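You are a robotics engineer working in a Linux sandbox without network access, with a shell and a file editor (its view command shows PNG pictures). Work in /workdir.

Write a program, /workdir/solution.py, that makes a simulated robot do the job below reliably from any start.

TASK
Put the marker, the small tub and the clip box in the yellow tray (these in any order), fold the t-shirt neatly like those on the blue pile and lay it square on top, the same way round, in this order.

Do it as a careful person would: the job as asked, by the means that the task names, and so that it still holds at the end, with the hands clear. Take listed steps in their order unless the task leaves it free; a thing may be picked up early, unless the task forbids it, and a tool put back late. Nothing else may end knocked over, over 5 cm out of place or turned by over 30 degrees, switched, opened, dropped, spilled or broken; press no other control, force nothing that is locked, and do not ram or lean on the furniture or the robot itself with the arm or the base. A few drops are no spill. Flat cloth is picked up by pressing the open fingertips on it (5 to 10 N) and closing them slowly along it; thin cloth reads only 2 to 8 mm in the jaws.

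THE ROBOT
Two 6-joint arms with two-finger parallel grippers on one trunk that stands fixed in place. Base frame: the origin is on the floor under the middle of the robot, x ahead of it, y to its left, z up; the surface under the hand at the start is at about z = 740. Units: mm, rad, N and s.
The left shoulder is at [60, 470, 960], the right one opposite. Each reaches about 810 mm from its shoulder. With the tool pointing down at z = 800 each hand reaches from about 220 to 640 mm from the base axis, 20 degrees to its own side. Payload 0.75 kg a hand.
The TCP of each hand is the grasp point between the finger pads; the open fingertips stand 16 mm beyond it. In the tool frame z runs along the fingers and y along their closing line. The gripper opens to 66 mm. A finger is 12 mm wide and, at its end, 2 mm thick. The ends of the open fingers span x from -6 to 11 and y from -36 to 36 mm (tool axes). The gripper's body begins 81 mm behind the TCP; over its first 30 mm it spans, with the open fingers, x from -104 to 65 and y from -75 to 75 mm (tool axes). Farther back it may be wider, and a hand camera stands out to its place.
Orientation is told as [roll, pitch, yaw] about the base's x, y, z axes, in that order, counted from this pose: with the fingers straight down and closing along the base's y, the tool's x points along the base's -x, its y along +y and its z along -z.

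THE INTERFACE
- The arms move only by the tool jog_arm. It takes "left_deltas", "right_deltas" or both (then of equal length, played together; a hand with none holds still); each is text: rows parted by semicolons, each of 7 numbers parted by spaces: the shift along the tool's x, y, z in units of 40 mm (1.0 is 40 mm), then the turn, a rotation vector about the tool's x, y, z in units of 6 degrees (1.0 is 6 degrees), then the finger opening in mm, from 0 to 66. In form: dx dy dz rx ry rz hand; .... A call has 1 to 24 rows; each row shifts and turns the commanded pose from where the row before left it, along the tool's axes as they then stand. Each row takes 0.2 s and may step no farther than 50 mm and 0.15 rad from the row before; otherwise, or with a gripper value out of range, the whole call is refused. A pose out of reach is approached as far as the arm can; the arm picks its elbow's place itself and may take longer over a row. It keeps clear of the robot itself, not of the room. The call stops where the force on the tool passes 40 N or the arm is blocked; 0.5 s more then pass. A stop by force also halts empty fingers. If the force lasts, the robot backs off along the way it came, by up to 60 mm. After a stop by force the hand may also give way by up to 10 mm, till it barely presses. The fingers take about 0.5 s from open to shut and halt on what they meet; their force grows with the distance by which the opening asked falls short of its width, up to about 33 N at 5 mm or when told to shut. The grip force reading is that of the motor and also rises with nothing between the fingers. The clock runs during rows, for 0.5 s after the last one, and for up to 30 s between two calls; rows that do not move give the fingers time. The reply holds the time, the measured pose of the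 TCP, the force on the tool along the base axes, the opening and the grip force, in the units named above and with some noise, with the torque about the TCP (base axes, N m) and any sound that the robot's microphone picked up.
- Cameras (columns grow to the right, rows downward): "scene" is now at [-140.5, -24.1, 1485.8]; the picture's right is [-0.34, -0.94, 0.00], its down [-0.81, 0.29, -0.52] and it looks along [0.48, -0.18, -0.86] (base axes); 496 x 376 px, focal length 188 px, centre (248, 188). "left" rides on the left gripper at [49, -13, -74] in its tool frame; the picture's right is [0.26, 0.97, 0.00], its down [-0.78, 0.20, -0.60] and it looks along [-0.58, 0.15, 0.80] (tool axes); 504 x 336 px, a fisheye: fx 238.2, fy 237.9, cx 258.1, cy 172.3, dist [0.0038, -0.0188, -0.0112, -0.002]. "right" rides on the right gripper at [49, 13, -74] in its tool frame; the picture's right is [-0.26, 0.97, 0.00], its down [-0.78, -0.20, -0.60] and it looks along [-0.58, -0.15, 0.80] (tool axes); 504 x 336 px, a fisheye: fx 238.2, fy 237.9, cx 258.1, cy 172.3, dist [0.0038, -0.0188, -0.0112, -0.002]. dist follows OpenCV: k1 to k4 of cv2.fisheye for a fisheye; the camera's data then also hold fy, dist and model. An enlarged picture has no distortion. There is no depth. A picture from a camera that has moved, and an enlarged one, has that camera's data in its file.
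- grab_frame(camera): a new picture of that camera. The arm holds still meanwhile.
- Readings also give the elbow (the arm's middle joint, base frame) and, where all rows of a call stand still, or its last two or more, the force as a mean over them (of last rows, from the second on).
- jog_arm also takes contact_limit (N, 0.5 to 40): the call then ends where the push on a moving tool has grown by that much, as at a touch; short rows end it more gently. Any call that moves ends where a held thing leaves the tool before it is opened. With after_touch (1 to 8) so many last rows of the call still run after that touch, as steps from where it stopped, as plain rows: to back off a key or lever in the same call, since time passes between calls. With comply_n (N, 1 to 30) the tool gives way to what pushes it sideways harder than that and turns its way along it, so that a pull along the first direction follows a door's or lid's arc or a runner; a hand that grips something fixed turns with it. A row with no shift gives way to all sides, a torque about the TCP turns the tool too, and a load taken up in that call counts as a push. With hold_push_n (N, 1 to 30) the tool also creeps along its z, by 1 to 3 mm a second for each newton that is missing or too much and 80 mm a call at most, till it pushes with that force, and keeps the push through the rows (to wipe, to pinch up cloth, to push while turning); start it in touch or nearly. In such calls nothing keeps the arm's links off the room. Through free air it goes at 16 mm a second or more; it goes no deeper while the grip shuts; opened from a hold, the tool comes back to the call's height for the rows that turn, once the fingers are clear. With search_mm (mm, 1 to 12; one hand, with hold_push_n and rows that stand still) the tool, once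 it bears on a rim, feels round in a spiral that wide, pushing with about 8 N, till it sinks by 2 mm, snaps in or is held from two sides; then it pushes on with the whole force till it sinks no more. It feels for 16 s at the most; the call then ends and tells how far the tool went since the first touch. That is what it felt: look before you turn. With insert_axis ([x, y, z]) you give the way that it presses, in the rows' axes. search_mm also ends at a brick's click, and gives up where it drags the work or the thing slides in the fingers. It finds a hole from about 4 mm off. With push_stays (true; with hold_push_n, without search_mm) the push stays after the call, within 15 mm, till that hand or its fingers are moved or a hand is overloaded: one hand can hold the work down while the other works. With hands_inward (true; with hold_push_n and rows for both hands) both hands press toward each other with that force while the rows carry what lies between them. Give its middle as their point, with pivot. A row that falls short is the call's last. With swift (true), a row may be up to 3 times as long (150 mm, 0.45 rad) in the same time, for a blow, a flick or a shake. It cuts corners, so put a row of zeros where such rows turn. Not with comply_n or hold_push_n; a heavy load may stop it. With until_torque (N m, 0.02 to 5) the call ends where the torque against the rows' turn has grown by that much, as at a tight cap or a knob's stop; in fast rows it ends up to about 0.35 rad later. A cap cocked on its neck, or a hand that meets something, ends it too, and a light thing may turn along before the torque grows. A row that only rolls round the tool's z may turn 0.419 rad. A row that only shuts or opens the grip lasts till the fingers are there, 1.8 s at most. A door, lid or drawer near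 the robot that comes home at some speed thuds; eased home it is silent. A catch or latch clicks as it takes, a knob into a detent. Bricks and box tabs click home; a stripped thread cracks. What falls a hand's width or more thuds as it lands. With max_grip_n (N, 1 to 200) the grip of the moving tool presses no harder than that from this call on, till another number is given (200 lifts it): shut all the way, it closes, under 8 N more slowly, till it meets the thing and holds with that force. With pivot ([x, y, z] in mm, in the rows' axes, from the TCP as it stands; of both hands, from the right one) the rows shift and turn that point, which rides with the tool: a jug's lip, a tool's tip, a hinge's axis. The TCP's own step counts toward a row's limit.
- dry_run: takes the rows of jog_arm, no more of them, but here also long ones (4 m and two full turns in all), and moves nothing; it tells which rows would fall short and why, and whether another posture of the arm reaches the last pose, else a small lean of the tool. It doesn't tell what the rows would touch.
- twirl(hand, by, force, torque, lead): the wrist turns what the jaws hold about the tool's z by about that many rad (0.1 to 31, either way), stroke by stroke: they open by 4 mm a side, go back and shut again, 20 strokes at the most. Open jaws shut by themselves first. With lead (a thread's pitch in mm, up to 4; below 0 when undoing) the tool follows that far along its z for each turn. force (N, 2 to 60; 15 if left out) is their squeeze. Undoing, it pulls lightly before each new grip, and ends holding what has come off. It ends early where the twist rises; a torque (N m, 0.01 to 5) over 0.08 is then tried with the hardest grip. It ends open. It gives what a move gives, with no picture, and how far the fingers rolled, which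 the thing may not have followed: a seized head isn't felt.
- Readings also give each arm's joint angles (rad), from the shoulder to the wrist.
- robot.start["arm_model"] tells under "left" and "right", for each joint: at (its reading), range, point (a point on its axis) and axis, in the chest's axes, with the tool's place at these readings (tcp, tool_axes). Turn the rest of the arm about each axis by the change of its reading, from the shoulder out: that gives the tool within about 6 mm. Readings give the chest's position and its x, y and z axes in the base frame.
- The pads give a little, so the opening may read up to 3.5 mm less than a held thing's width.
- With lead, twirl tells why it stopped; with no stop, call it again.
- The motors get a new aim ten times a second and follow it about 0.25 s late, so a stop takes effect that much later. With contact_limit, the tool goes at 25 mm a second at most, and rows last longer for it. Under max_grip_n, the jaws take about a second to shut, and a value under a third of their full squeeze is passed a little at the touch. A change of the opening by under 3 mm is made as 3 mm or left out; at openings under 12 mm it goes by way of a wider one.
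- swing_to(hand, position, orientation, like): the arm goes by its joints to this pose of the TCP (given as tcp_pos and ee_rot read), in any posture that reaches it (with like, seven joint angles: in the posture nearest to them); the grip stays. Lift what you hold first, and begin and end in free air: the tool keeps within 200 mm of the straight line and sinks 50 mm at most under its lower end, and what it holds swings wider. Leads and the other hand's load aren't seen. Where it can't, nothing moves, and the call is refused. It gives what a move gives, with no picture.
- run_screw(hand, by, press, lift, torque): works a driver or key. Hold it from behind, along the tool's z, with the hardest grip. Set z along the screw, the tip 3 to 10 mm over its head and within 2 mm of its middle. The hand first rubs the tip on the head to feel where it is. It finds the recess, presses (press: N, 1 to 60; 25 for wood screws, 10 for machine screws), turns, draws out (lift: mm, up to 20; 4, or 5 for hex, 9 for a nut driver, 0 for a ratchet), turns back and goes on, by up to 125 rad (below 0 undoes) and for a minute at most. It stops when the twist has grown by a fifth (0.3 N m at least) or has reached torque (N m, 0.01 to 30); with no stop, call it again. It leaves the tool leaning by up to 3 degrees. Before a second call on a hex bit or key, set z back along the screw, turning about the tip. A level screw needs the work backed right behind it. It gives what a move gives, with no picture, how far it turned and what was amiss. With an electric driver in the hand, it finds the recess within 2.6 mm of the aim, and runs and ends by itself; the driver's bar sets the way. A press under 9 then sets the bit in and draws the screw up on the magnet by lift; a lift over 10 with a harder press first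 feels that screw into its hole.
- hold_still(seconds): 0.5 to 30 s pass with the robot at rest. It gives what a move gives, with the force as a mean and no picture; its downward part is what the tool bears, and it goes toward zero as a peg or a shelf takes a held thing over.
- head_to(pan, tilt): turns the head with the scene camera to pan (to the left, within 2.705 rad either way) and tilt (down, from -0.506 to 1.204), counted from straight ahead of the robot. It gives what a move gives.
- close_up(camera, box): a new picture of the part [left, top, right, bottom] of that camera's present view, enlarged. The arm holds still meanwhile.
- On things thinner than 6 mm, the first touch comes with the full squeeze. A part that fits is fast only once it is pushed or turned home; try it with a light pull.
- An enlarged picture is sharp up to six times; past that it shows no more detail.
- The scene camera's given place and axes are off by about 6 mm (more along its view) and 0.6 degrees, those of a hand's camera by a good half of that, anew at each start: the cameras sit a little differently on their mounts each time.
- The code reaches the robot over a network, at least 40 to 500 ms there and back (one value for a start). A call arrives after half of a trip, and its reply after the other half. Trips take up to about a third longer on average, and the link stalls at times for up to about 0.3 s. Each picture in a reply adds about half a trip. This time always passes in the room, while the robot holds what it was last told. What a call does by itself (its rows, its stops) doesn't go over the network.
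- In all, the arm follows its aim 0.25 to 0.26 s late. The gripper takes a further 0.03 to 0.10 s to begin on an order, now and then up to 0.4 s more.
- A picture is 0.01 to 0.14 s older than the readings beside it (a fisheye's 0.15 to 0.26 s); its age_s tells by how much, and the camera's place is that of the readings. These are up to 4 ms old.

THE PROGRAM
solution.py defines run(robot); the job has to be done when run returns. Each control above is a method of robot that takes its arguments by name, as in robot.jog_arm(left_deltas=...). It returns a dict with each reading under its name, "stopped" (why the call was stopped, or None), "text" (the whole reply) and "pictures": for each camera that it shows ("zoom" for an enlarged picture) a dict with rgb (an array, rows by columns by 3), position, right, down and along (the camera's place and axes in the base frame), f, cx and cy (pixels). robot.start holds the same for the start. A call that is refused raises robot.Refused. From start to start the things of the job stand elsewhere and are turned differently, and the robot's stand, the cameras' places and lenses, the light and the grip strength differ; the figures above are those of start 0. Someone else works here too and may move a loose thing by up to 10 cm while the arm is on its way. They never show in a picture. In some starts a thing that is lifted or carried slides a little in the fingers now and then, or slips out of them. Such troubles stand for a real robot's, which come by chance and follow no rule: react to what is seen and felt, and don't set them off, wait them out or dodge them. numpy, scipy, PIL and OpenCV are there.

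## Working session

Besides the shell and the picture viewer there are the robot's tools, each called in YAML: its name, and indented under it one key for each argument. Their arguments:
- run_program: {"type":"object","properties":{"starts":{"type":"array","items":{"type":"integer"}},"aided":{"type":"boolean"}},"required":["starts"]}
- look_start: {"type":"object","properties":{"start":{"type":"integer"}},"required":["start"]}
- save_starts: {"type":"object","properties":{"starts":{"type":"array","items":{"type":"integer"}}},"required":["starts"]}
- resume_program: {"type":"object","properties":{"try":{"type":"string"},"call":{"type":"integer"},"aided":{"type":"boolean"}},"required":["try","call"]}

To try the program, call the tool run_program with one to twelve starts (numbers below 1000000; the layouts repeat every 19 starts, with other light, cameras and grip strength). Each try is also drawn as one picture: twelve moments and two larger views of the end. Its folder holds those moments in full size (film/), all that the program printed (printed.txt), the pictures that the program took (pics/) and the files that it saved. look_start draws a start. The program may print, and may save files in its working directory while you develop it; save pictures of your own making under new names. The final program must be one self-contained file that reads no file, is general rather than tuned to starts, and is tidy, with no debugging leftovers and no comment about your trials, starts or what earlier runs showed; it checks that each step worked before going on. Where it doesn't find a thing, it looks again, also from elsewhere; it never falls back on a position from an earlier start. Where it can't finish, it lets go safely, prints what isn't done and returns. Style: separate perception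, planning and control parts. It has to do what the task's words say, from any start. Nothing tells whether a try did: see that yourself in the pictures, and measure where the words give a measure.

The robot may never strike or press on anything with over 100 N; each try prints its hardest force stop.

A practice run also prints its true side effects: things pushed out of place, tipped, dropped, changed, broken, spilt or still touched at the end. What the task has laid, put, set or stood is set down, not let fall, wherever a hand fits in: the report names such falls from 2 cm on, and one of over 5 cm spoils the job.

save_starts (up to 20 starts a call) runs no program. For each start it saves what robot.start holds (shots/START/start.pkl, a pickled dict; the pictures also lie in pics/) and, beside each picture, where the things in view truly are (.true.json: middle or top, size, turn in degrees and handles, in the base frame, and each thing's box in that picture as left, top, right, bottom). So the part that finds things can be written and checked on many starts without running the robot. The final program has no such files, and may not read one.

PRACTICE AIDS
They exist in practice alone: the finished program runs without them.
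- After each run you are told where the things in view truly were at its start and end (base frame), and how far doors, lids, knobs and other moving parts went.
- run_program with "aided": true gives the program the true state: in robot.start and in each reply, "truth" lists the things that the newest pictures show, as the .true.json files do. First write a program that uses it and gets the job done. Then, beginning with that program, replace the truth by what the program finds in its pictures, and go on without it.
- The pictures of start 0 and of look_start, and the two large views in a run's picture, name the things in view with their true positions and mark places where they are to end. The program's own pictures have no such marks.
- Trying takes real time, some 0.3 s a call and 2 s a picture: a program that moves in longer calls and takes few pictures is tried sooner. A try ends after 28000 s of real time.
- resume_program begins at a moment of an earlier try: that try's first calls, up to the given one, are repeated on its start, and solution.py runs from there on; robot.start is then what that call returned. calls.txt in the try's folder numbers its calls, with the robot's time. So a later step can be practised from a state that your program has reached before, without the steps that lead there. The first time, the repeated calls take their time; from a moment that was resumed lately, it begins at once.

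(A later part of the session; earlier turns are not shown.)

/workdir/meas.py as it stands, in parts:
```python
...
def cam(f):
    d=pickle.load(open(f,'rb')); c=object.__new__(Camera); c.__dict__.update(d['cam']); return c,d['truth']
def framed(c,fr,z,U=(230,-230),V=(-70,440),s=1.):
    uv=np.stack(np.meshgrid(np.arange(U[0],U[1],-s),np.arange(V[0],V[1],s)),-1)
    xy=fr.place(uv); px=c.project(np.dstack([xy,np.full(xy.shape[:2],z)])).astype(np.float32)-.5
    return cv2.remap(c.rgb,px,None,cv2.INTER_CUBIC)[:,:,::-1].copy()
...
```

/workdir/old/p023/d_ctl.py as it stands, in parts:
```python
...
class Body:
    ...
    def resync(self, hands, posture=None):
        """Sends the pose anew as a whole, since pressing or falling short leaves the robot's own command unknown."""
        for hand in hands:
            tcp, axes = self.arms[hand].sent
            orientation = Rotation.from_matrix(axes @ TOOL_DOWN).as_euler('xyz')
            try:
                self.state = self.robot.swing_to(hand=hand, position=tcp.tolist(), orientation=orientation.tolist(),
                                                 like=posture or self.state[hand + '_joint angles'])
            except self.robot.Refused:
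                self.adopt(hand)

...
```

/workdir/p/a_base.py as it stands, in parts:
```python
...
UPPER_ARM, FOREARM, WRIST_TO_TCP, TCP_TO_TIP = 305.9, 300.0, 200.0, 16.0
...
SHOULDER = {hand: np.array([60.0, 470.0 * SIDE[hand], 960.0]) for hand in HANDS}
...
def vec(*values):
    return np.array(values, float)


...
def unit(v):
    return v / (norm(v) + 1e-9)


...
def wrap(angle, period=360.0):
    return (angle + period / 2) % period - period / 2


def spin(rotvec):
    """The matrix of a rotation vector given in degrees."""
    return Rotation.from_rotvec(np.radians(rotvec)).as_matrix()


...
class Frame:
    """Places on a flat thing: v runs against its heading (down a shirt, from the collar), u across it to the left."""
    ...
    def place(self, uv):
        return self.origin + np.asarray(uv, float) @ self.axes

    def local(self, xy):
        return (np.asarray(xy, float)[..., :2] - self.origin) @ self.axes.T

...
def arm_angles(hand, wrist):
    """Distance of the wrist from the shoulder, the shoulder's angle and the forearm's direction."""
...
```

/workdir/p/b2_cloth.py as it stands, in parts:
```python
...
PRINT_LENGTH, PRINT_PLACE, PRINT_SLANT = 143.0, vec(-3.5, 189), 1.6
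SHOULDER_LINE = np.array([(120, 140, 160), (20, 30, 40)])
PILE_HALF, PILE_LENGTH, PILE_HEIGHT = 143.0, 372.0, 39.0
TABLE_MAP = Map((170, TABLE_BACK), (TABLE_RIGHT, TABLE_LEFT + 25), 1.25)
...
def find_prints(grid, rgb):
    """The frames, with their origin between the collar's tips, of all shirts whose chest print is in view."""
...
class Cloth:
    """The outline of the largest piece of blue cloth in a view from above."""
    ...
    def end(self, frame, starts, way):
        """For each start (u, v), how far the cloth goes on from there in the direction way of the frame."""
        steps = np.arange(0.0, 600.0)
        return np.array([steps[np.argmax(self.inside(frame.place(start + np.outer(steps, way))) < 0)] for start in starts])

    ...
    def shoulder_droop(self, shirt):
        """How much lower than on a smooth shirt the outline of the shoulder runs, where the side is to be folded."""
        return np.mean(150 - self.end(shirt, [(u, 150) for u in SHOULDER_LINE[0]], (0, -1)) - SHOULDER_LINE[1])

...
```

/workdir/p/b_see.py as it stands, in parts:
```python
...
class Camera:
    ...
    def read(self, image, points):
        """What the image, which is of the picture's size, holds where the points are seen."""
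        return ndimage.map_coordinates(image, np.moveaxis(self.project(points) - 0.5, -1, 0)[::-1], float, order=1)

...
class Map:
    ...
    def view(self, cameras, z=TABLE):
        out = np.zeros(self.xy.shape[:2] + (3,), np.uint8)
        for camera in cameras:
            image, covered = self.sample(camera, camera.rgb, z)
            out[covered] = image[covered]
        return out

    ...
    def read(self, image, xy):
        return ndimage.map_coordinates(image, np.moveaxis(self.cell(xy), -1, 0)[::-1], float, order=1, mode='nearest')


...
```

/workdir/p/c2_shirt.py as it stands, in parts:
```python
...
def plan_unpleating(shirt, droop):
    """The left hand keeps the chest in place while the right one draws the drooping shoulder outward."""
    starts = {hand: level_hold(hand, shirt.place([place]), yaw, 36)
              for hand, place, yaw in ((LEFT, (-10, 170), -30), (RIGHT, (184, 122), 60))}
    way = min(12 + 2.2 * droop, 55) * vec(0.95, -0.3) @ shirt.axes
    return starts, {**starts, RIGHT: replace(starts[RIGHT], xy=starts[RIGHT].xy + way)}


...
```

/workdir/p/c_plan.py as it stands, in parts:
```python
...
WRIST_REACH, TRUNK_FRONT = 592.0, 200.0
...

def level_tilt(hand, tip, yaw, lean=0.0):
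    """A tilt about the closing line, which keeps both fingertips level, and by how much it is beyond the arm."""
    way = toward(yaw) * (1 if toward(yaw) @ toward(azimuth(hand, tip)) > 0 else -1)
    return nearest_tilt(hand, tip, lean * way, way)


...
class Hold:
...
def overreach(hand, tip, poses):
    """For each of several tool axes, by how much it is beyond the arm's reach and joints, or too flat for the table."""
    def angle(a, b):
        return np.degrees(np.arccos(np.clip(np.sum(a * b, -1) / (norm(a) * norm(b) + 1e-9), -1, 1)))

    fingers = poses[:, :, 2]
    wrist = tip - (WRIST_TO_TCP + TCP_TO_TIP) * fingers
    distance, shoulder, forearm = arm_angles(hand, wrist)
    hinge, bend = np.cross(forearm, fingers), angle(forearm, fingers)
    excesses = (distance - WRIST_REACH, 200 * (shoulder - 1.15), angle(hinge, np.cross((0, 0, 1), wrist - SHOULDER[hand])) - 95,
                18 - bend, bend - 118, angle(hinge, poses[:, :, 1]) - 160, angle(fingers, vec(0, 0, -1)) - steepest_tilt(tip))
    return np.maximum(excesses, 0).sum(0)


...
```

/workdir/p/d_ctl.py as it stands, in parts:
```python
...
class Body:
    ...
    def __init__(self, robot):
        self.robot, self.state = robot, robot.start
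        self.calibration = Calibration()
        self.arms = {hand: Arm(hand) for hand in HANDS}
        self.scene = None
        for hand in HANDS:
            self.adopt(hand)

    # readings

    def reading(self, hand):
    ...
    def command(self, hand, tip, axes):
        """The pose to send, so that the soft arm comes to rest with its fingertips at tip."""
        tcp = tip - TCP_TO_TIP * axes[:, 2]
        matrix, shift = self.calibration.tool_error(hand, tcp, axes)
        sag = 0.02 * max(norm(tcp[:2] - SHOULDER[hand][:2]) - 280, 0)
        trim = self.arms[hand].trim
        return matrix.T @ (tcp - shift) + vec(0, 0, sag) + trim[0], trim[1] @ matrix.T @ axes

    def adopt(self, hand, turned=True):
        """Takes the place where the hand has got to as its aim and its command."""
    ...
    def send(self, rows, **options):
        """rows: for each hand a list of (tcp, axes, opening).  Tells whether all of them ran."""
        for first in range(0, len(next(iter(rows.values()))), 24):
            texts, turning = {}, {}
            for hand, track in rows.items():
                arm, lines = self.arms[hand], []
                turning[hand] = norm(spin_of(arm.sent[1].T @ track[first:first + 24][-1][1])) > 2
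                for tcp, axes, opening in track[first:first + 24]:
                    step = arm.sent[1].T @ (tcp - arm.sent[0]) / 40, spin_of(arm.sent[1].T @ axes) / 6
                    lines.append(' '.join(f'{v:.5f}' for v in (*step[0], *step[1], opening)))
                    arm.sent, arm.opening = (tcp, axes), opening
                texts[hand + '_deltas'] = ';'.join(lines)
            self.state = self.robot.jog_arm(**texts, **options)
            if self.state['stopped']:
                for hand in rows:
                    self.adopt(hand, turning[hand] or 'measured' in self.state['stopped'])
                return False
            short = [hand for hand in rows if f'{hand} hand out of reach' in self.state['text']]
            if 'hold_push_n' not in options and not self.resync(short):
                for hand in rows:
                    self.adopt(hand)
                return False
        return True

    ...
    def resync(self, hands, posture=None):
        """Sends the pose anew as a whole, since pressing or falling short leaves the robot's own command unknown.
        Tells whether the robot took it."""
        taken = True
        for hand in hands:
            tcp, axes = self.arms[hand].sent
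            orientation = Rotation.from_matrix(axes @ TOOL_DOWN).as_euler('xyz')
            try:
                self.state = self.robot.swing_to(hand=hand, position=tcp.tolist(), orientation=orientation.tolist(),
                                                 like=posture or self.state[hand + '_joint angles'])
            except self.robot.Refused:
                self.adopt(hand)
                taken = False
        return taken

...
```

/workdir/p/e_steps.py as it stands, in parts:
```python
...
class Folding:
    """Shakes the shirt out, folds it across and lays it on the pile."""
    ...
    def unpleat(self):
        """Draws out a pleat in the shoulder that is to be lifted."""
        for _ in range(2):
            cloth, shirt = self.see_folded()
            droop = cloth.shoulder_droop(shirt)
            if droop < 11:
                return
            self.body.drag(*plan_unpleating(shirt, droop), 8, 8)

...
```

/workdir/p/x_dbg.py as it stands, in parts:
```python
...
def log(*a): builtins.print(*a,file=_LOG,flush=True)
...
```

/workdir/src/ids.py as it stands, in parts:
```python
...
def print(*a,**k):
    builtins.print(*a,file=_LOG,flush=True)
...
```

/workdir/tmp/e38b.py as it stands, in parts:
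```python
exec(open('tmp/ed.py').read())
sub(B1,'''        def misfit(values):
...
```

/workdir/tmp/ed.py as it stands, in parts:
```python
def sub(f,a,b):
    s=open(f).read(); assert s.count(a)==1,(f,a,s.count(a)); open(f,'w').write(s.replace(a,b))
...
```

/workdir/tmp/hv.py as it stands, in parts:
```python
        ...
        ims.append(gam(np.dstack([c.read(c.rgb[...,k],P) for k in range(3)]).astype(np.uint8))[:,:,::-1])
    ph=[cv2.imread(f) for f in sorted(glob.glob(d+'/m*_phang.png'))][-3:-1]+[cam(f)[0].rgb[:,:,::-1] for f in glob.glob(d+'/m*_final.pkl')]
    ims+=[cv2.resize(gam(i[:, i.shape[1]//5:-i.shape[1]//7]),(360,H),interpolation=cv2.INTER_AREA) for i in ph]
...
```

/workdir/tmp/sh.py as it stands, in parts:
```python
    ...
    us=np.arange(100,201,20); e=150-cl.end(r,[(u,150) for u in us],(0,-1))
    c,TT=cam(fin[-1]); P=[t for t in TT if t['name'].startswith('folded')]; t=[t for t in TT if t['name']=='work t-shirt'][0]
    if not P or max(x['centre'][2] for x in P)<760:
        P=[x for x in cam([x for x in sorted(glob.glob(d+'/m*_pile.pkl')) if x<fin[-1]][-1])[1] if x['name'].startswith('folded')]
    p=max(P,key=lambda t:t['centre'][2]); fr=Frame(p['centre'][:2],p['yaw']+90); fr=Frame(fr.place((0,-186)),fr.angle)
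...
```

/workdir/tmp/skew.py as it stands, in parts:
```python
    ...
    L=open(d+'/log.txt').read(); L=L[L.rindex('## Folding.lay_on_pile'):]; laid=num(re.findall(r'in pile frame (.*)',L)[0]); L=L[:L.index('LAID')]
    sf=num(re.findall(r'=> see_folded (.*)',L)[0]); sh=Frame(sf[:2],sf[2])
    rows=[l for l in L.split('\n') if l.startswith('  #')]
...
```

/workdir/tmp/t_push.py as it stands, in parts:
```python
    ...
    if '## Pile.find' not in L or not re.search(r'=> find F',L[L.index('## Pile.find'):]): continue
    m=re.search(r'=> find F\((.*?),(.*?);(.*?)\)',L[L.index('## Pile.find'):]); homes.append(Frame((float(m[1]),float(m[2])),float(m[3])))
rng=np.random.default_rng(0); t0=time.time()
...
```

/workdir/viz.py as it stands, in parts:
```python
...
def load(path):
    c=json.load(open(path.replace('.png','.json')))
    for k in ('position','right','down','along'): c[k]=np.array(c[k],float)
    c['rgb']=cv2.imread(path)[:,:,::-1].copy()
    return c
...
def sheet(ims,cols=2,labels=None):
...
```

View /workdir/tmp/b.png

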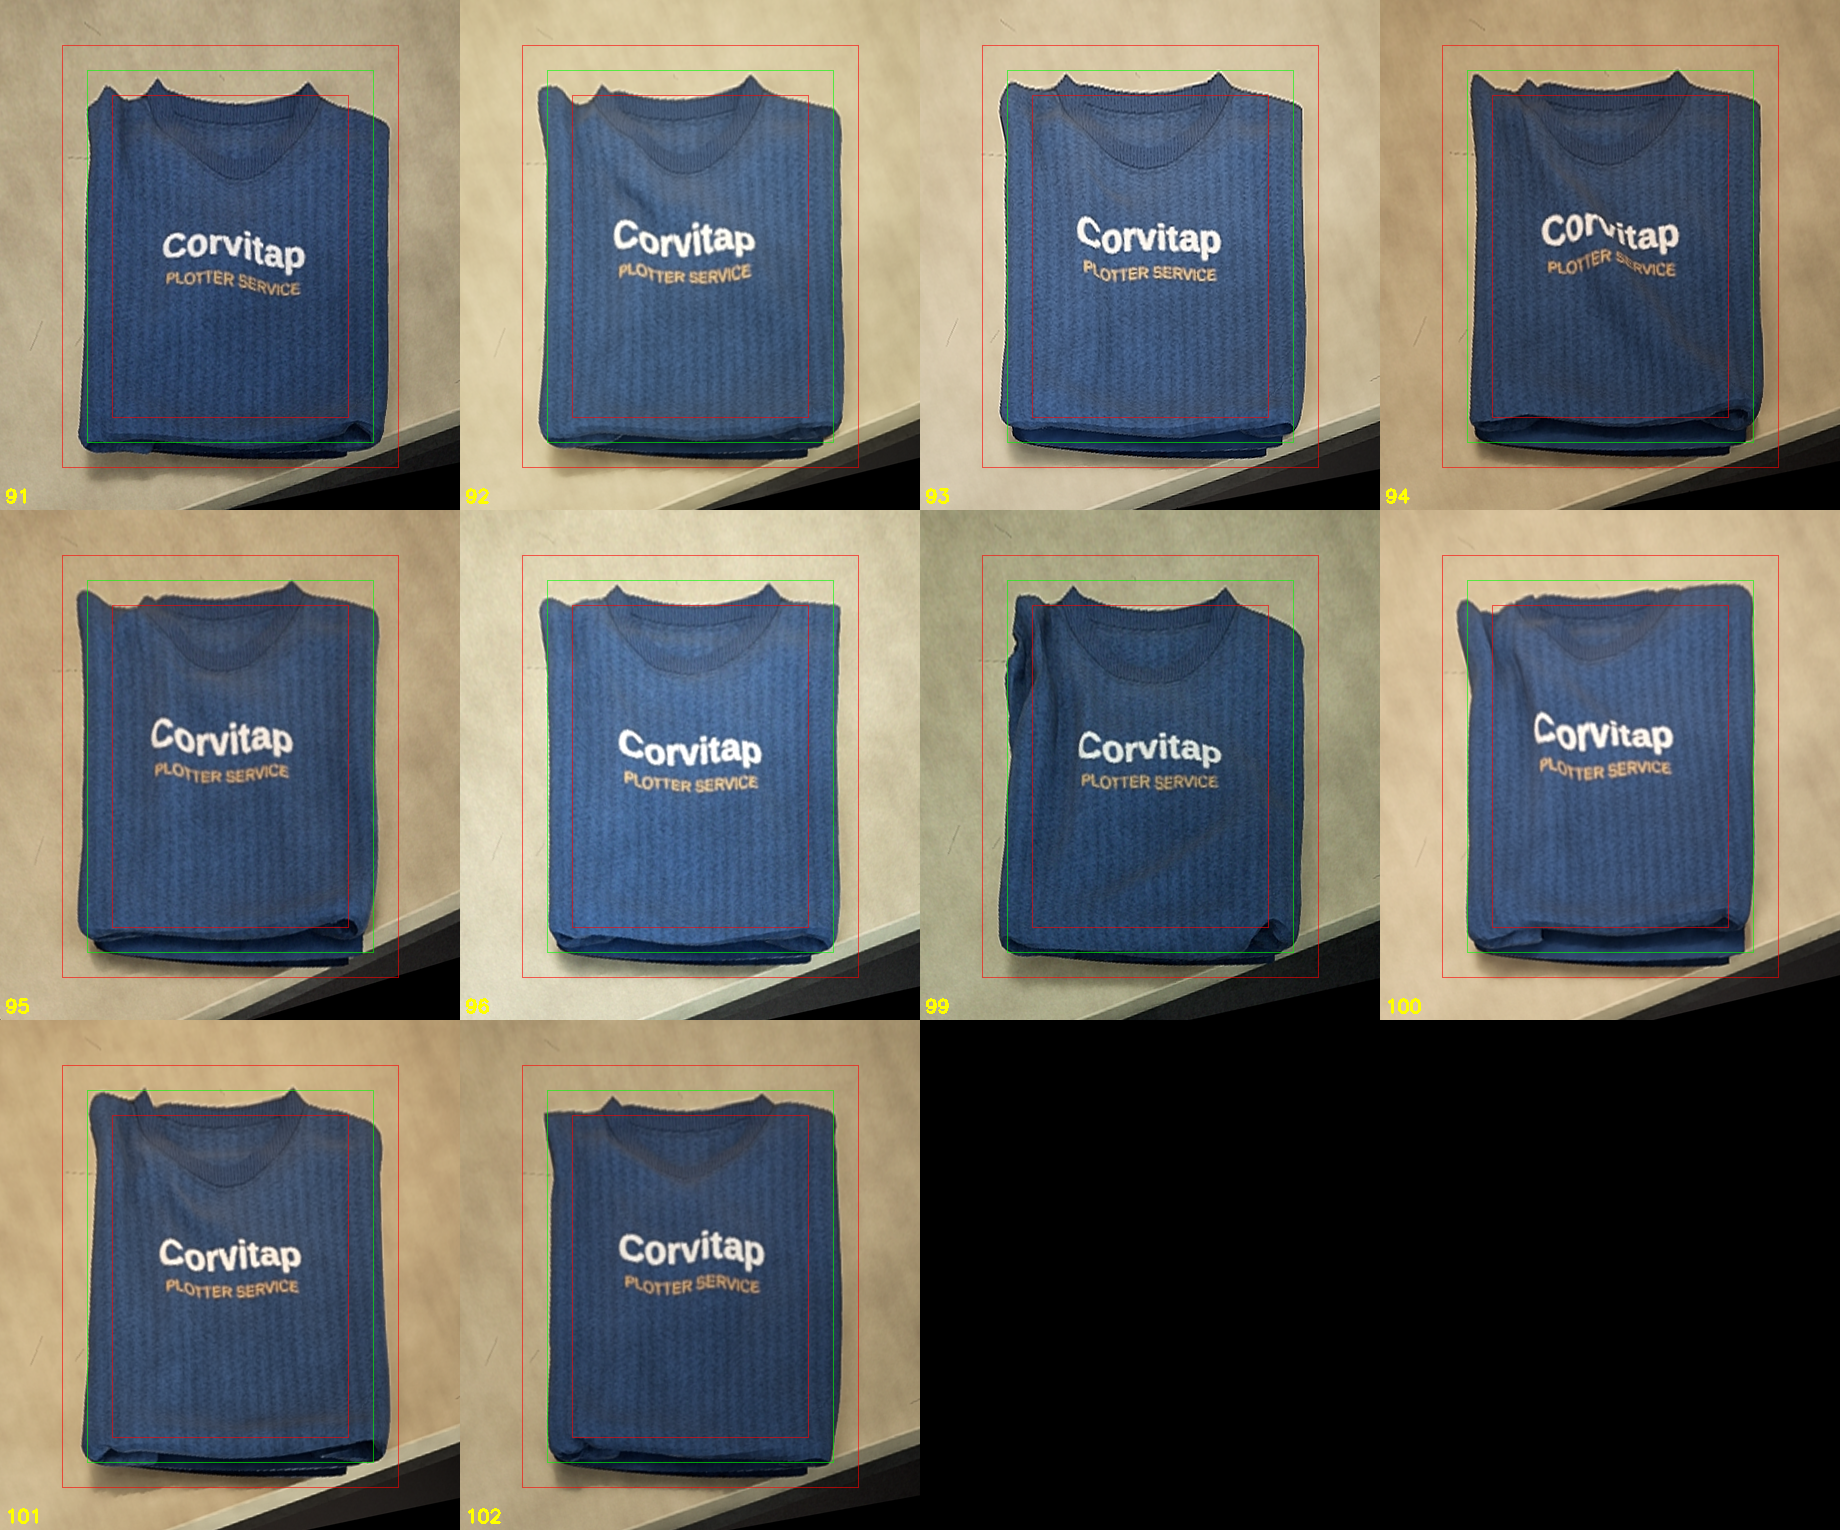

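View /workdir/tmp/a.png

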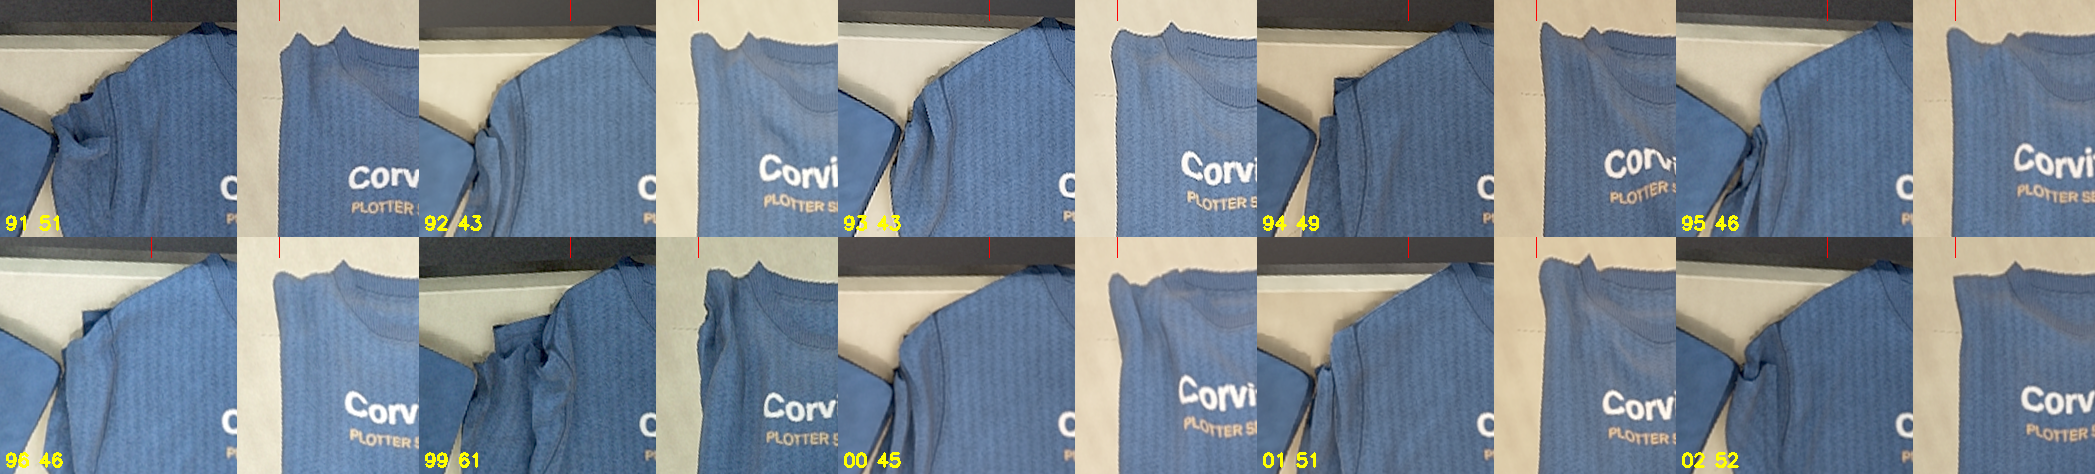

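```bash
cd /workdir; cat > tmp/dr.py <<'E'
import sys; sys.path.insert(0,'.')
from meas import *
def ascam(l):
    c=object.__new__(Camera); c.__dict__.update(l['cam']); return c
ims=[];lab=[]
for run in sys.argv[1:]:
  for d in sorted(glob.glob(f'runs/{run}*'),key=lambda d:int(re.findall(r'start(\d+)',d)[0])):
    T=open(d+'/log.txt').read()
    calls=re.findall(r'## Folding.see \((.*?)\)',T)
    fs=[f for f,a in zip(sorted(glob.glob(d+'/m*_see.pkl')),calls) if '180' in a]
    last=None
    for k,f in enumerate(fs):
        L=pickle.load(open(f,'rb')); rgb=TABLE_MAP.view([ascam(l) for l in L],748)
        r=[r for r in find_prints(TABLE_MAP,rgb) if abs(wrap(r.angle-180))<35]
        if not r: continue
        r=r[0]
        cl=Cloth(TABLE_MAP,rgb,TABLE_MAP.xy[...,1]<-65)
        us=np.arange(100,201,20); e=150-cl.end(r,[(u,150) for u in us],(0,-1))
        if last is not None and abs(e-last)[:5].max()<=3: continue
        last=e; x=e[1:5]-(20,30,40,51)
        print(d[5:],k,e,'old',x[:3].mean().round(),'max',x.max())
        if x.max()>7:
            im=framed(ascam(L[1]),r,748,(310,50),(-20,240),1.1); ims.append(np.clip(255*(im/255.)**0.65,0,255).astype(np.uint8)); lab.append(d[-2:]+' %d %d %d'%(k,x[:3].mean(),x.max()))
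cv2.imwrite('tmp/a.png',sheet(ims,8,lab))
E
time python3 tmp/dr.py 027 031 033 037
```

```text
027_start55 0 [ 9. 21. 65. 67. 71. 77.] old 21.0 max 35.0
027_start56 0 [ 9. 18. 28. 36. 47. 60.] old -3.0 max -2.0
027_start57 0 [10. 20. 29. 40. 50. 94.] old -0.0 max 0.0
027_start57 1 [10. 20. 29. 39. 62. 94.] old -1.0 max 11.0
027_start58 0 [12. 21. 32. 43. 57. 61.] old 2.0 max 6.0
027_start59 0 [11. 22. 31. 40. 54. 69.] old 1.0 max 3.0
027_start60 0 [13. 19. 26. 38. 48. 63.] old -2.0 max -1.0
027_start61 0 [12. 19. 27. 38. 47. 59.] old -2.0 max -1.0
027_start62 0 [10. 22. 32. 44. 57. 73.] old 3.0 max 6.0
027_start63 0 [10. 18. 28. 39. 48. 56.] old -2.0 max -1.0
027_start64 0 [11. 20. 29. 39. 48. 62.] old -1.0 max 0.0
027_start65 0 [20. 30. 39. 49. 65. 75.] old 9.0 max 14.0
027_start66 0 [15. 22. 29. 39. 51. 64.] old 0.0 max 2.0
031_start68 0 [12. 24. 37. 52. 70. 82.] old 8.0 max 19.0
031_start69 0 [11. 22. 32. 42. 53. 67.] old 2.0 max 2.0
031_start70 0 [12. 23. 34. 44. 55. 65.] old 4.0 max 4.0
031_start71 0 [10. 21. 30. 40. 50. 64.] old 0.0 max 1.0
031_start72 0 [12. 21. 32. 41. 52. 58.] old 1.0 max 2.0
031_start73 0 [14. 28. 44. 55. 74. 83.] old 12.0 max 23.0
031_start74 0 [12. 18. 31. 42. 51. 62.] old 0.0 max 2.0
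031_start75 0 [19. 20. 29. 38. 50. 61.] old -1.0 max 0.0
031_start76 0 [13. 25. 34. 47. 65. 67.] old 5.0 max 14.0
031_start77 0 [15. 34. 46. 49. 53. 60.] old 13.0 max 16.0
031_start78 0 [10. 19. 28. 37. 48. 64.] old -2.0 max -1.0
033_start79 0 [13. 26. 35. 45. 55. 62.] old 5.0 max 6.0
033_start79 1 [17. 30. 40. 49. 59. 67.] old 10.0 max 10.0
033_start79 2 [21. 35. 45. 54. 64. 73.] old 15.0 max 15.0
033_start80 0 [14. 26. 36. 47. 53. 72.] old 6.0 max 7.0
033_start80 1 [14. 30. 39. 48. 56. 67.] old 9.0 max 10.0
033_start80 2 [17. 29. 40. 49. 60. 79.] old 9.0 max 10.0
033_start81 0 [21. 34. 39. 40. 43. 79.] old 8.0 max 14.0
033_start81 1 [18. 31. 43. 46. 48. 54.] old 10.0 max 13.0
033_start81 2 [12. 32. 43. 54. 55. 58.] old 13.0 max 14.0
033_start82 0 [11. 22. 32. 44. 52. 64.] old 3.0 max 4.0
033_start83 0 [11. 21. 32. 43. 53. 66.] old 2.0 max 3.0
033_start84 0 [19. 23. 30. 43. 54. 69.] old 2.0 max 3.0
033_start85 0 [11. 23. 33. 42. 53. 64.] old 3.0 max 3.0
033_start86 0 [13. 26. 43. 60. 73. 82.] old 13.0 max 22.0
033_start86 1 [15. 23. 35. 46. 64. 65.] old 5.0 max 13.0
033_start86 2 [18. 26. 36. 45. 56. 71.] old 6.0 max 6.0
033_start87 0 [17. 20. 31. 41. 53. 69.] old 1.0 max 2.0
033_start88 0 [25. 50. 61. 65. 74. 77.] old 29.0 max 31.0
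033_start88 1 [13. 23. 45. 45. 47. 51.] old 8.0 max 15.0
033_start88 2 [19. 25. 38. 44. 51. 59.] old 6.0 max 8.0
033_start89 0 [11. 23. 35. 49. 66. 66.] old 6.0 max 15.0
033_start89 1 [12. 22. 34. 45. 55. 66.] old 4.0 max 5.0
033_start90 0 [14. 29. 55. 70. 70. 77.] old 21.0 max 30.0
033_start90 1 [18. 26. 36. 47. 51. 58.] old 6.0 max 7.0
033_start90 2 [ 21.  30.  38.  49.  56. 100.] old 9.0 max 10.0
037_start91 0 [12. 21. 32. 44. 60. 66.] old 2.0 max 9.0
037_start92 0 [11. 19. 29. 39. 48. 60.] old -1.0 max -1.0
037_start93 0 [ 8. 18. 27. 38. 48. 60.] old -2.0 max -2.0
037_start94 0 [10. 21. 32. 43. 55. 66.] old 2.0 max 4.0
037_start95 0 [11. 21. 32. 41. 52. 64.] old 1.0 max 2.0
037_start96 0 [11. 20. 29. 39. 49. 58.] old -1.0 max 0.0
037_start98 0 [24. 44. 64. 70. 77. 78.] old 29.0 max 34.0
037_start98 1 [18. 31. 46. 52. 54. 57.] old 13.0 max 16.0
037_start98 2 [26. 28. 33. 43. 53. 70.] old 5.0 max 8.0
037_start99 0 [12. 23. 33. 55. 67. 72.] old 7.0 max 16.0
037_start100 0 [11. 19. 30. 40. 50. 60.] old -0.0 max 0.0
037_start101 0 [11. 23. 35. 46. 58. 71.] old 5.0 max 7.0
037_start102 0 [11. 23. 34. 45. 59. 73.] old 4.0 max 8.0
real	0m21.969s
user	0m20.998s
sys	0m1.621s
```

View /workdir/tmp/a.png

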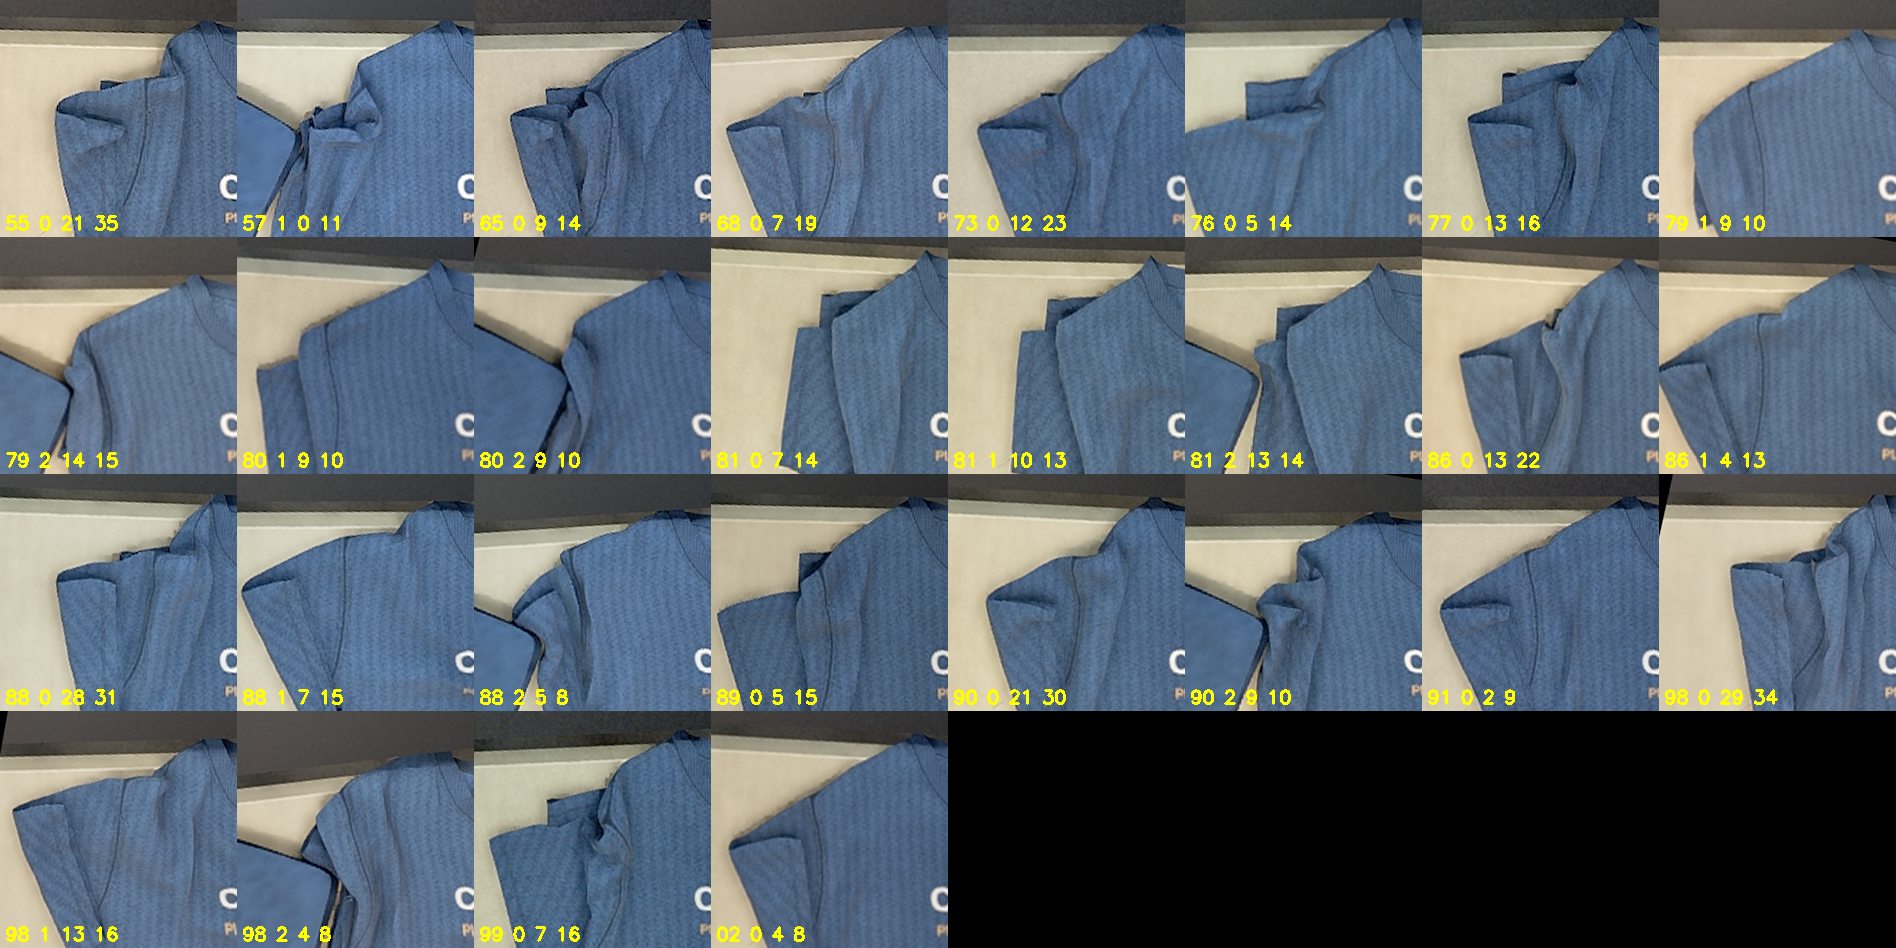

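```bash
cd /workdir; cat > tmp/lv.py <<'E'
import sys; sys.path.insert(0,'.')
from meas import *
np.set_printoptions(precision=0,suppress=True,linewidth=220)
R=[]
for run in sys.argv[1:]:
  for d in sorted(glob.glob(f'runs/{run}*')):
    s=int(re.findall(r'start(\d+)',d)[0]); T=open(d+'/log.txt').read()
    fin=glob.glob(d+'/m*_final.pkl')
    if not fin or 'SKEW' not in T: continue
    c,TT=cam(fin[-1]); P=[t for t in TT if t['name'].startswith('folded')]; t=[t for t in TT if t['name']=='work t-shirt'][0]
    P0=[x for x in cam([x for x in sorted(glob.glob(d+'/m*_pile.pkl')) if x<fin[-1]][-1])[1] if x['name'].startswith('folded')]
    if not P or max(x['centre'][2] for x in P)<760: P=P0
    p=max(P,key=lambda t:t['centre'][2]); fr=Frame(p['centre'][:2],p['yaw']+90); fr=Frame(fr.place((0,-186)),fr.angle)
    p0=max(P0,key=lambda t:t['centre'][2])
    pre=T[:T.index('SKEW')]
    est=[float(x) for x in re.findall(r'=> find F\((.*?),(.*?);(.*?)\)',pre)[-1]]
    edge=re.findall(r'EDGE (.*)',pre)[-1] if 'EDGE' in pre else ''
    sk=re.search(r'SKEW (\S+) dz (\S+)',T)
    sh=[float(x) for x in re.findall(r'=> see_folded .*F\((.*?),(.*?);(.*?)\)',pre)[-1]] if '=> see_folded' in pre else None
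    w=re.findall(r'w([\d.]+) R.* w([\d.]+)',pre)[-1]
    laid=re.search(r'print in pile frame (\[.*?\]) (\S+)',T)
    C=fr.local(t['corners'])
    R.append((s%19,d[5:],'near',C[[0,3],1],'far',C[[1,2],1],'neck',fr.local(t['neck']),'pile est',fr.local(est[:2])-(0,186),'moved',fr.local(p0['centre'])-(0,186),'edge',edge,'skew',sk[1],'w',w,'laid',laid[1],laid[2]))
for r in sorted(R,key=lambda r:r[:2]): print(*r)
E
python3 tmp/lv.py 031 033 037
```

```text
0 031_start76 near [373. 357.] far [37. 31.] neck [-4. 18.] pile est [1. 2.] moved [-0.  0.] edge  skew 8.7 w ('6.1', '6.7') laid [-22.6  -2.9] -5.6
0 037_start95 near [353. 355.] far [24. 22.] neck [16.  7.] pile est [2. 2.] moved [ 0. -0.] edge 377.7 380 376 skew 1.8 w ('5.3', '6.1') laid [  5.8 -24.2] -0.1
1 031_start77 near [368. 357.] far [43. 54.] neck [-3. 18.] pile est [1. 1.] moved [-0.  0.] edge  skew 2.5 w ('6.5', '7.8') laid [-27.2  -3.8] -6.7
1 037_start96 near [374. 357.] far [31. 31.] neck [-2. 15.] pile est [4. 3.] moved [-0.  0.] edge 376.0 382 370 skew -0.7 w ('4.6', '5.3') laid [ -8.9 -11.1] -1.6
2 031_start78 near [373. 362.] far [36. 28.] neck [ 8. 14.] pile est [4. 4.] moved [-0.  0.] edge  skew -0.8 w ('5.7', '6.2') laid [  2.6 -14.9] 0.9
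3 033_start79 near [372. 362.] far [32. 42.] neck [15. 25.] pile est [5. 4.] moved [-0.  0.] edge 382.0 383 381 skew 6.7 w ('5.2', '6.0') laid [14.2 -8. ] 3.6
4 033_start80 near [377. 353.] far [40. 27.] neck [22. 16.] pile est [ 4. -1.] moved [-0.  0.] edge 382.8 389 377 skew -5.3 w ('6.0', '7.5') laid [ 22.5 -15.7] 5.1
4 037_start99 near [371. 366.] far [38. 20.] neck [-0. 19.] pile est [4. 1.] moved [-0.  0.] edge 371.8 372 371 skew -4.1 w ('5.9', '6.7') laid [ -2.2 -13.9] -0.6
5 033_start81 near [347. 363.] far [26. 30.] neck [26. 12.] pile est [0. 2.] moved [-0.  0.] edge 371.4 367 376 skew -1.5 w ('6.3', '6.0') laid [ 17.1 -15.2] 3.1
5 037_start100 near [348. 357.] far [20. 30.] neck [13.  8.] pile est [3. 1.] moved [-0.  0.] edge 382.5 379 386 skew -1.8 w ('4.4', '6.3') laid [ -4.2 -27.3] -3.1
6 033_start82 near [340. 352.] far [29. 25.] neck [3. 7.] pile est [2. 2.] moved [-0.  0.] edge 386.0 394 378 skew -0.9 w ('4.3', '7.4') laid [ 17.  -26.3] 2.9
6 037_start101 near [368. 366.] far [27. 26.] neck [15.  7.] pile est [1. 0.] moved [-0.  0.] edge 372.0 368 376 skew -0.5 w ('5.2', '6.6') laid [  3.  -15.9] 0.9
7 033_start83 near [360. 364.] far [14. 25.] neck [16.  2.] pile est [1. 0.] moved [-0.  0.] edge 388.3 392 384 skew -10.9 w ('4.6', '5.9') laid [  6.6 -24.8] 0.8
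7 037_start102 near [377. 362.] far [21. 29.] neck [3. 8.] pile est [0. 2.] moved [-0.  0.] edge 385.2 387 383 skew 3.2 w ('3.6', '6.1') laid [ -1.1 -24.5] 0.3
8 033_start84 near [384. 362.] far [30. 26.] neck [-1. 14.] pile est [1. 1.] moved [-0.  0.] edge 388.4 390 386 skew 3.0 w ('3.8', '6.4') laid [ -3.4 -16.4] -0.5
9 033_start85 near [367. 358.] far [33. 27.] neck [ 5. 12.] pile est [-0.  1.] moved [-0.  0.] edge 376.0 376 376 skew 16.4 w ('5.1', '7.4') laid [ -6.6 -19.5] -1.3
10 033_start86 near [370. 360.] far [26. 25.] neck [21. 13.] pile est [1. 1.] moved [-0.  0.] edge 379.5 385 374 skew 15.9 w ('5.2', '7.2') laid [ 18.7 -20.6] 2.3
11 031_start68 near [372. 375.] far [39. 43.] neck [ 2. 22.] pile est [ 5. -1.] moved [-0.  0.] edge  skew 14.8 w ('6.3', '6.6') laid [-16.1  -5.9] -3.5
11 033_start87 near [384. 356.] far [26. 27.] neck [-14.  14.] pile est [3. 0.] moved [-0.  0.] edge 391.0 391 391 skew 16.3 w ('4.0', '5.4') laid [-19.1 -18. ] -5.1
12 031_start69 near [359. 365.] far [28. 30.] neck [14. 14.] pile est [-1.  3.] moved [-0.  0.] edge  skew 12.7 w ('6.4', '6.4') laid [  3.6 -11.8] 0.0
12 033_start88 near [366. 372.] far [27. 32.] neck [ 5. 17.] pile est [2. 1.] moved [-0.  0.] edge 377.0 370 384 skew 6.3 w ('6.2', '6.2') laid [ -1.1 -10.6] 0.1
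13 031_start70 near [359. 360.] far [36. 27.] neck [ 6. 14.] pile est [-2.  0.] moved [-0.  0.] edge  skew 9.5 w ('6.3', '7.3') laid [ -7.2 -17.4] -2.2
13 033_start89 near [347. 362.] far [37. 26.] neck [ 6. 17.] pile est [2. 1.] moved [-0.  0.] edge 377.2 384 370 skew 10.7 w ('6.4', '6.2') laid [  5.2 -12.8] 0.7
14 031_start71 near [356. 355.] far [37. 20.] neck [-2.  9.] pile est [3. 2.] moved [-0.  0.] edge  skew 9.3 w ('6.5', '7.0') laid [-24.3 -18.4] -5.5
14 033_start90 near [368. 366.] far [33. 20.] neck [ 6. 12.] pile est [3. 1.] moved [-0.  0.] edge 385.0 388 382 skew 13.5 w ('4.4', '7.9') laid [  1.  -19.2] -0.3
15 031_start72 near [376. 358.] far [51. 38.] neck [-10.  27.] pile est [2. 2.] moved [-0.  0.] edge  skew 15.7 w ('6.1', '7.0') laid [-21.5  -2.5] -4.5
15 037_start91 near [374. 377.] far [44. 38.] neck [-1. 21.] pile est [1. 4.] moved [-0.  0.] edge 379.0 375 383 skew 0.6 w ('5.6', '7.2') laid [-20.6  -5.2] -4.8
16 031_start73 near [371. 363.] far [31. 39.] neck [-6. 14.] pile est [2. 1.] moved [-0.  0.] edge  skew 4.6 w ('3.2', '7.0') laid [-21.9 -15.9] -7.3
16 037_start92 near [362. 370.] far [32. 28.] neck [16. 17.] pile est [3. 4.] moved [-0.  0.] edge 380.1 379 381 skew 2.9 w ('6.0', '6.2') laid [  2.5 -15.6] -0.7
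17 031_start74 near [339. 370.] far [22. 21.] neck [11.  8.] pile est [2. 3.] moved [-1. -0.] edge  skew 9.6 w ('6.2', '6.0') laid [ -8.9 -23.3] -5.5
17 037_start93 near [368. 361.] far [30. 34.] neck [10. 11.] pile est [2. 4.] moved [-0.  0.] edge 379.0 380 378 skew -9.9 w ('3.8', '6.2') laid [ -7.3 -15.3] -2.5
18 031_start75 near [378. 362.] far [37. 26.] neck [-25.  38.] pile est [-2.  0.] moved [-0.  0.] edge  skew 6.3 w ('4.5', '7.0') laid [-20.3 -21.2] -5.9
18 037_start94 near [356. 356.] far [29. 19.] neck [13. 10.] pile est [-2.  0.] moved [-0.  0.] edge 376.0 376 376 skew 1.5 w ('5.1', '6.2') laid [-10.4 -19.9] -4.3
```

```bash
cd /workdir; cat > tmp/e38c.py <<'E'
exec(open('tmp/ed.py').read())
sub(B,"np.array([(120, 140, 160), (20, 30, 40)])","np.array([(120, 140, 160, 180), (20, 30, 40, 51)])")
sub(B,"return np.mean(150 - self.end(","return np.max(150 - self.end(")
sub(C,"min(12 + 2.2 * droop, 55)","min(1.9 * droop, 55)")
sub(E,"droop < 11","droop < 12.5")
sub(P,"angle(hinge, poses[:, :, 1]) - 160","angle(hinge, poses[:, :, 1]) - 157")
sub(P,'''def level_tilt(''','''def within_reach(hand, tcp, axes):
    """The tool axes, leaned outward about the TCP just enough for the arm to get there."""
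    angles = np.arange(0.0, 10.0, 0.25)
    poses = spin(np.outer(angles, unit(np.cross(axes[:, 2], tcp - SHOULDER[hand])))) @ axes
    distance, shoulder, _ = arm_angles(hand, tcp - WRIST_TO_TCP * poses[:, :, 2])
    return poses[np.argmin(np.maximum(distance - WRIST_REACH - 7, 0) + 200 * np.maximum(shoulder - 1.21, 0) + 0.1 * angles)]


def level_tilt(''')
sub(D,'''        trim = self.arms[hand].trim
        return matrix.T @ (tcp - shift) + vec(0, 0, sag) + trim[0], trim[1] @ matrix.T @ axes
''','''        trim = self.arms[hand].trim
        tcp = matrix.T @ (tcp - shift) + vec(0, 0, sag) + trim[0]
        return tcp, within_reach(hand, tcp, trim[1] @ matrix.T @ axes)
''')
sub(D,'''            short = [hand for hand in rows if f'{hand} hand out of reach' in self.state['text']]
            if 'hold_push_n' not in options and not self.resync(short):
                for hand in rows:
                    self.adopt(hand)
                return False
''','''            if 'hand out of reach' in self.state['text'] and 'hold_push_n' not in options:
                for hand in rows:
                    self.adopt(hand)
                self.resync(rows)
                return False
''')
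sub(D,'''        """Sends the pose anew as a whole, since pressing or falling short leaves the robot's own command unknown.
        Tells whether the robot took it."""
        taken = True
''','''        """Sends the pose anew as a whole, since pressing or falling short leaves the robot's own command unknown."""
''')
sub(D,'''                self.adopt(hand)
                taken = False
        return taken
''','''                self.adopt(hand)
''')
E
python3 tmp/e38c.py; cat mock.py | head -80; ./mk.sh a_base.py b_see.py b1_things.py b2_cloth.py c_plan.py c1_things.py c2_shirt.py d_ctl.py e_steps.py x_dbg.py x_var.py; time python3 mock.py 7 | tail -30
```

```text
import sys,os,pickle,json,runpy,numpy as np,glob,cv2
from scipy.spatial.transform import Rotation as Rot
from viz import load
R0=np.diag([-1.,1,-1])
class Refused(Exception): pass
class Mock:
    Refused=Refused
    def __init__(s,st):
        s.start=pickle.load(open(f'/workdir/shots/{st}/start.pkl','rb')); s.truth=json.load(open(f'/workdir/shots/{st}/pics/000_scene.true.json'))['things']; s.start['truth']=s.truth
        s.p={h:np.array(s.start[h+'_tcp_pos']) for h in('left','right')}; s.R={h:Rot.from_euler('xyz',s.start[h+'_ee_rot']).as_matrix()@R0 for h in s.p}; s.w={h:66 for h in s.p}; s.t=0; s.held=0; s.stage='table'
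        s.z=[load(f) for f in sorted(glob.glob('/workdir/runs/008_start0/pics/*zoom.png'))]; s.k=0; s.j6={h:None for h in s.p}
    def rep(s):
        r=dict(s.start,stopped=None,t=s.t,pictures={},text='')
        for h in s.p: r.update({h+'_tcp_pos':list(s.p[h]),h+'_ee_rot':list(Rot.from_matrix(s.R[h]@R0).as_euler('xyz')),h+'_gripper_width':max(s.w[h],s.held),h+'_finger_force':33 if s.w[h]<4 else 0})
        return r
    def jog_arm(s,swift=False,**k):
        for h in s.p:
            if h+'_deltas' not in k: continue
            rows=np.array([[float(x) for x in r.split()] for r in k[h+'_deltas'].split(';')]); assert len(rows)<=24
            worst=(0,); bad=None
            for r in rows:
                m=3 if swift else 1
                assert np.linalg.norm(r[:3])*40<=50*m and np.linalg.norm(r[3:6])*np.radians(6)<=.15*m and 0<=r[6]<=66,r
                s.p[h]=s.p[h]+s.R[h]@r[:3]*40; s.R[h]=s.R[h]@Rot.from_rotvec(r[3:6]*np.radians(6)).as_matrix(); s.w[h]=r[6]
                d=np.linalg.norm(s.p[h]-200*s.R[h][:,2]-[60,470 if h=='left' else -470,960])
                sh=np.array([60,470 if h=='left' else -470,960.]); J=G['joint_axes'](h,s.p[h],s.R[h]); a5=J[4][0]
                j6=np.degrees(np.arctan2(np.cross(a5,s.R[h][:,1])@s.R[h][:,2],a5@s.R[h][:,1]))
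                if s.j6[h] is not None: j6=s.j6[h]+(j6-s.j6[h]+180)%360-180
                s.j6[h]=j6; j5=np.degrees(np.arccos(np.clip(J[3][0]@s.R[h][:,2],-1,1))); j4=np.degrees(np.arccos(np.clip(a5@J[1][0],-1,1)))
                if abs(j6)>168 or j5<12 or j5>124 or j4>100: bad=(round(j4),round(j5),round(j6),s.p[h].round().tolist())
                worst=max(worst,(d,tuple(s.p[h].round().tolist())))
            if bad: print('JOINT',h,bad,'t',round(s.t))
            if worst[0]>603: print('REACH',h,worst[1],round(worst[0]),'t',round(s.t))
        s.t+=.2*len(rows)+.7; return s.rep()
    def swing_to(s,hand,position,orientation,like=None): s.j6[hand]=s.j6[hand] if like else None; s.p[hand]=np.array(position); s.R[hand]=Rot.from_euler('xyz',orientation).as_matrix()@R0; return s.rep()
    def head_to(s,**k): return s.rep()
    def hold_still(s,**k): return s.rep()
    def grab_frame(s,camera): return dict(pictures={camera:load('/workdir/runs/003_start0/pics/010_scene.png') if camera=='scene' else s.start['pictures'][camera]},truth=s.truth)
    def close_up(s,camera,box):
        assert 0<=box[0]<box[2]<=496 and 0<=box[1]<box[3]<=376,box
        s.k+=1; z=s.z[(s.k-1)%4] if s.stage=='table' else s.stage[s.k%len(s.stage)]
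        return dict(pictures={'zoom':z},truth=s.truth)
os.makedirs('tmp/mock',exist_ok=True); os.chdir('tmp/mock')
for st in sys.argv[1:]:
    g={'__name__':'sol'}; exec(compile(open('/workdir/solution.py').read(),'/workdir/solution.py','exec'),g); g['Calibration'].solve=lambda *a:True
    G=g; m=Mock(int(st)); g['M']=m; g['load']=load; exec(open('/workdir/fake.py').read(),g)
    g['run'](m); print(st,'ok',round(m.t))
Not done: the t-shirt is not folded neatly on the pile (the t-shirt does not lie square on the pile).
push (F(438,-188;-21.0), F(562,-740;10.0), 82.0) -> F(421,-268;-3.1) contact [143.  62.]
push (F(421,-268;-3.1), F(562,-740;10.0), 1000) -> F(450,-429;23.8) contact [143.  46.]
push (F(450,-429;23.8), F(562,-740;10.0), 1000) -> F(515,-582;21.9) contact [143.  -3.]
push (F(515,-582;21.9), F(562,-740;10.0), 1000) -> F(562,-740;11.4) contact [143. -18.]
7 ok 277
real	0m3.528s
user	0m3.527s
sys	0m0.219s
```

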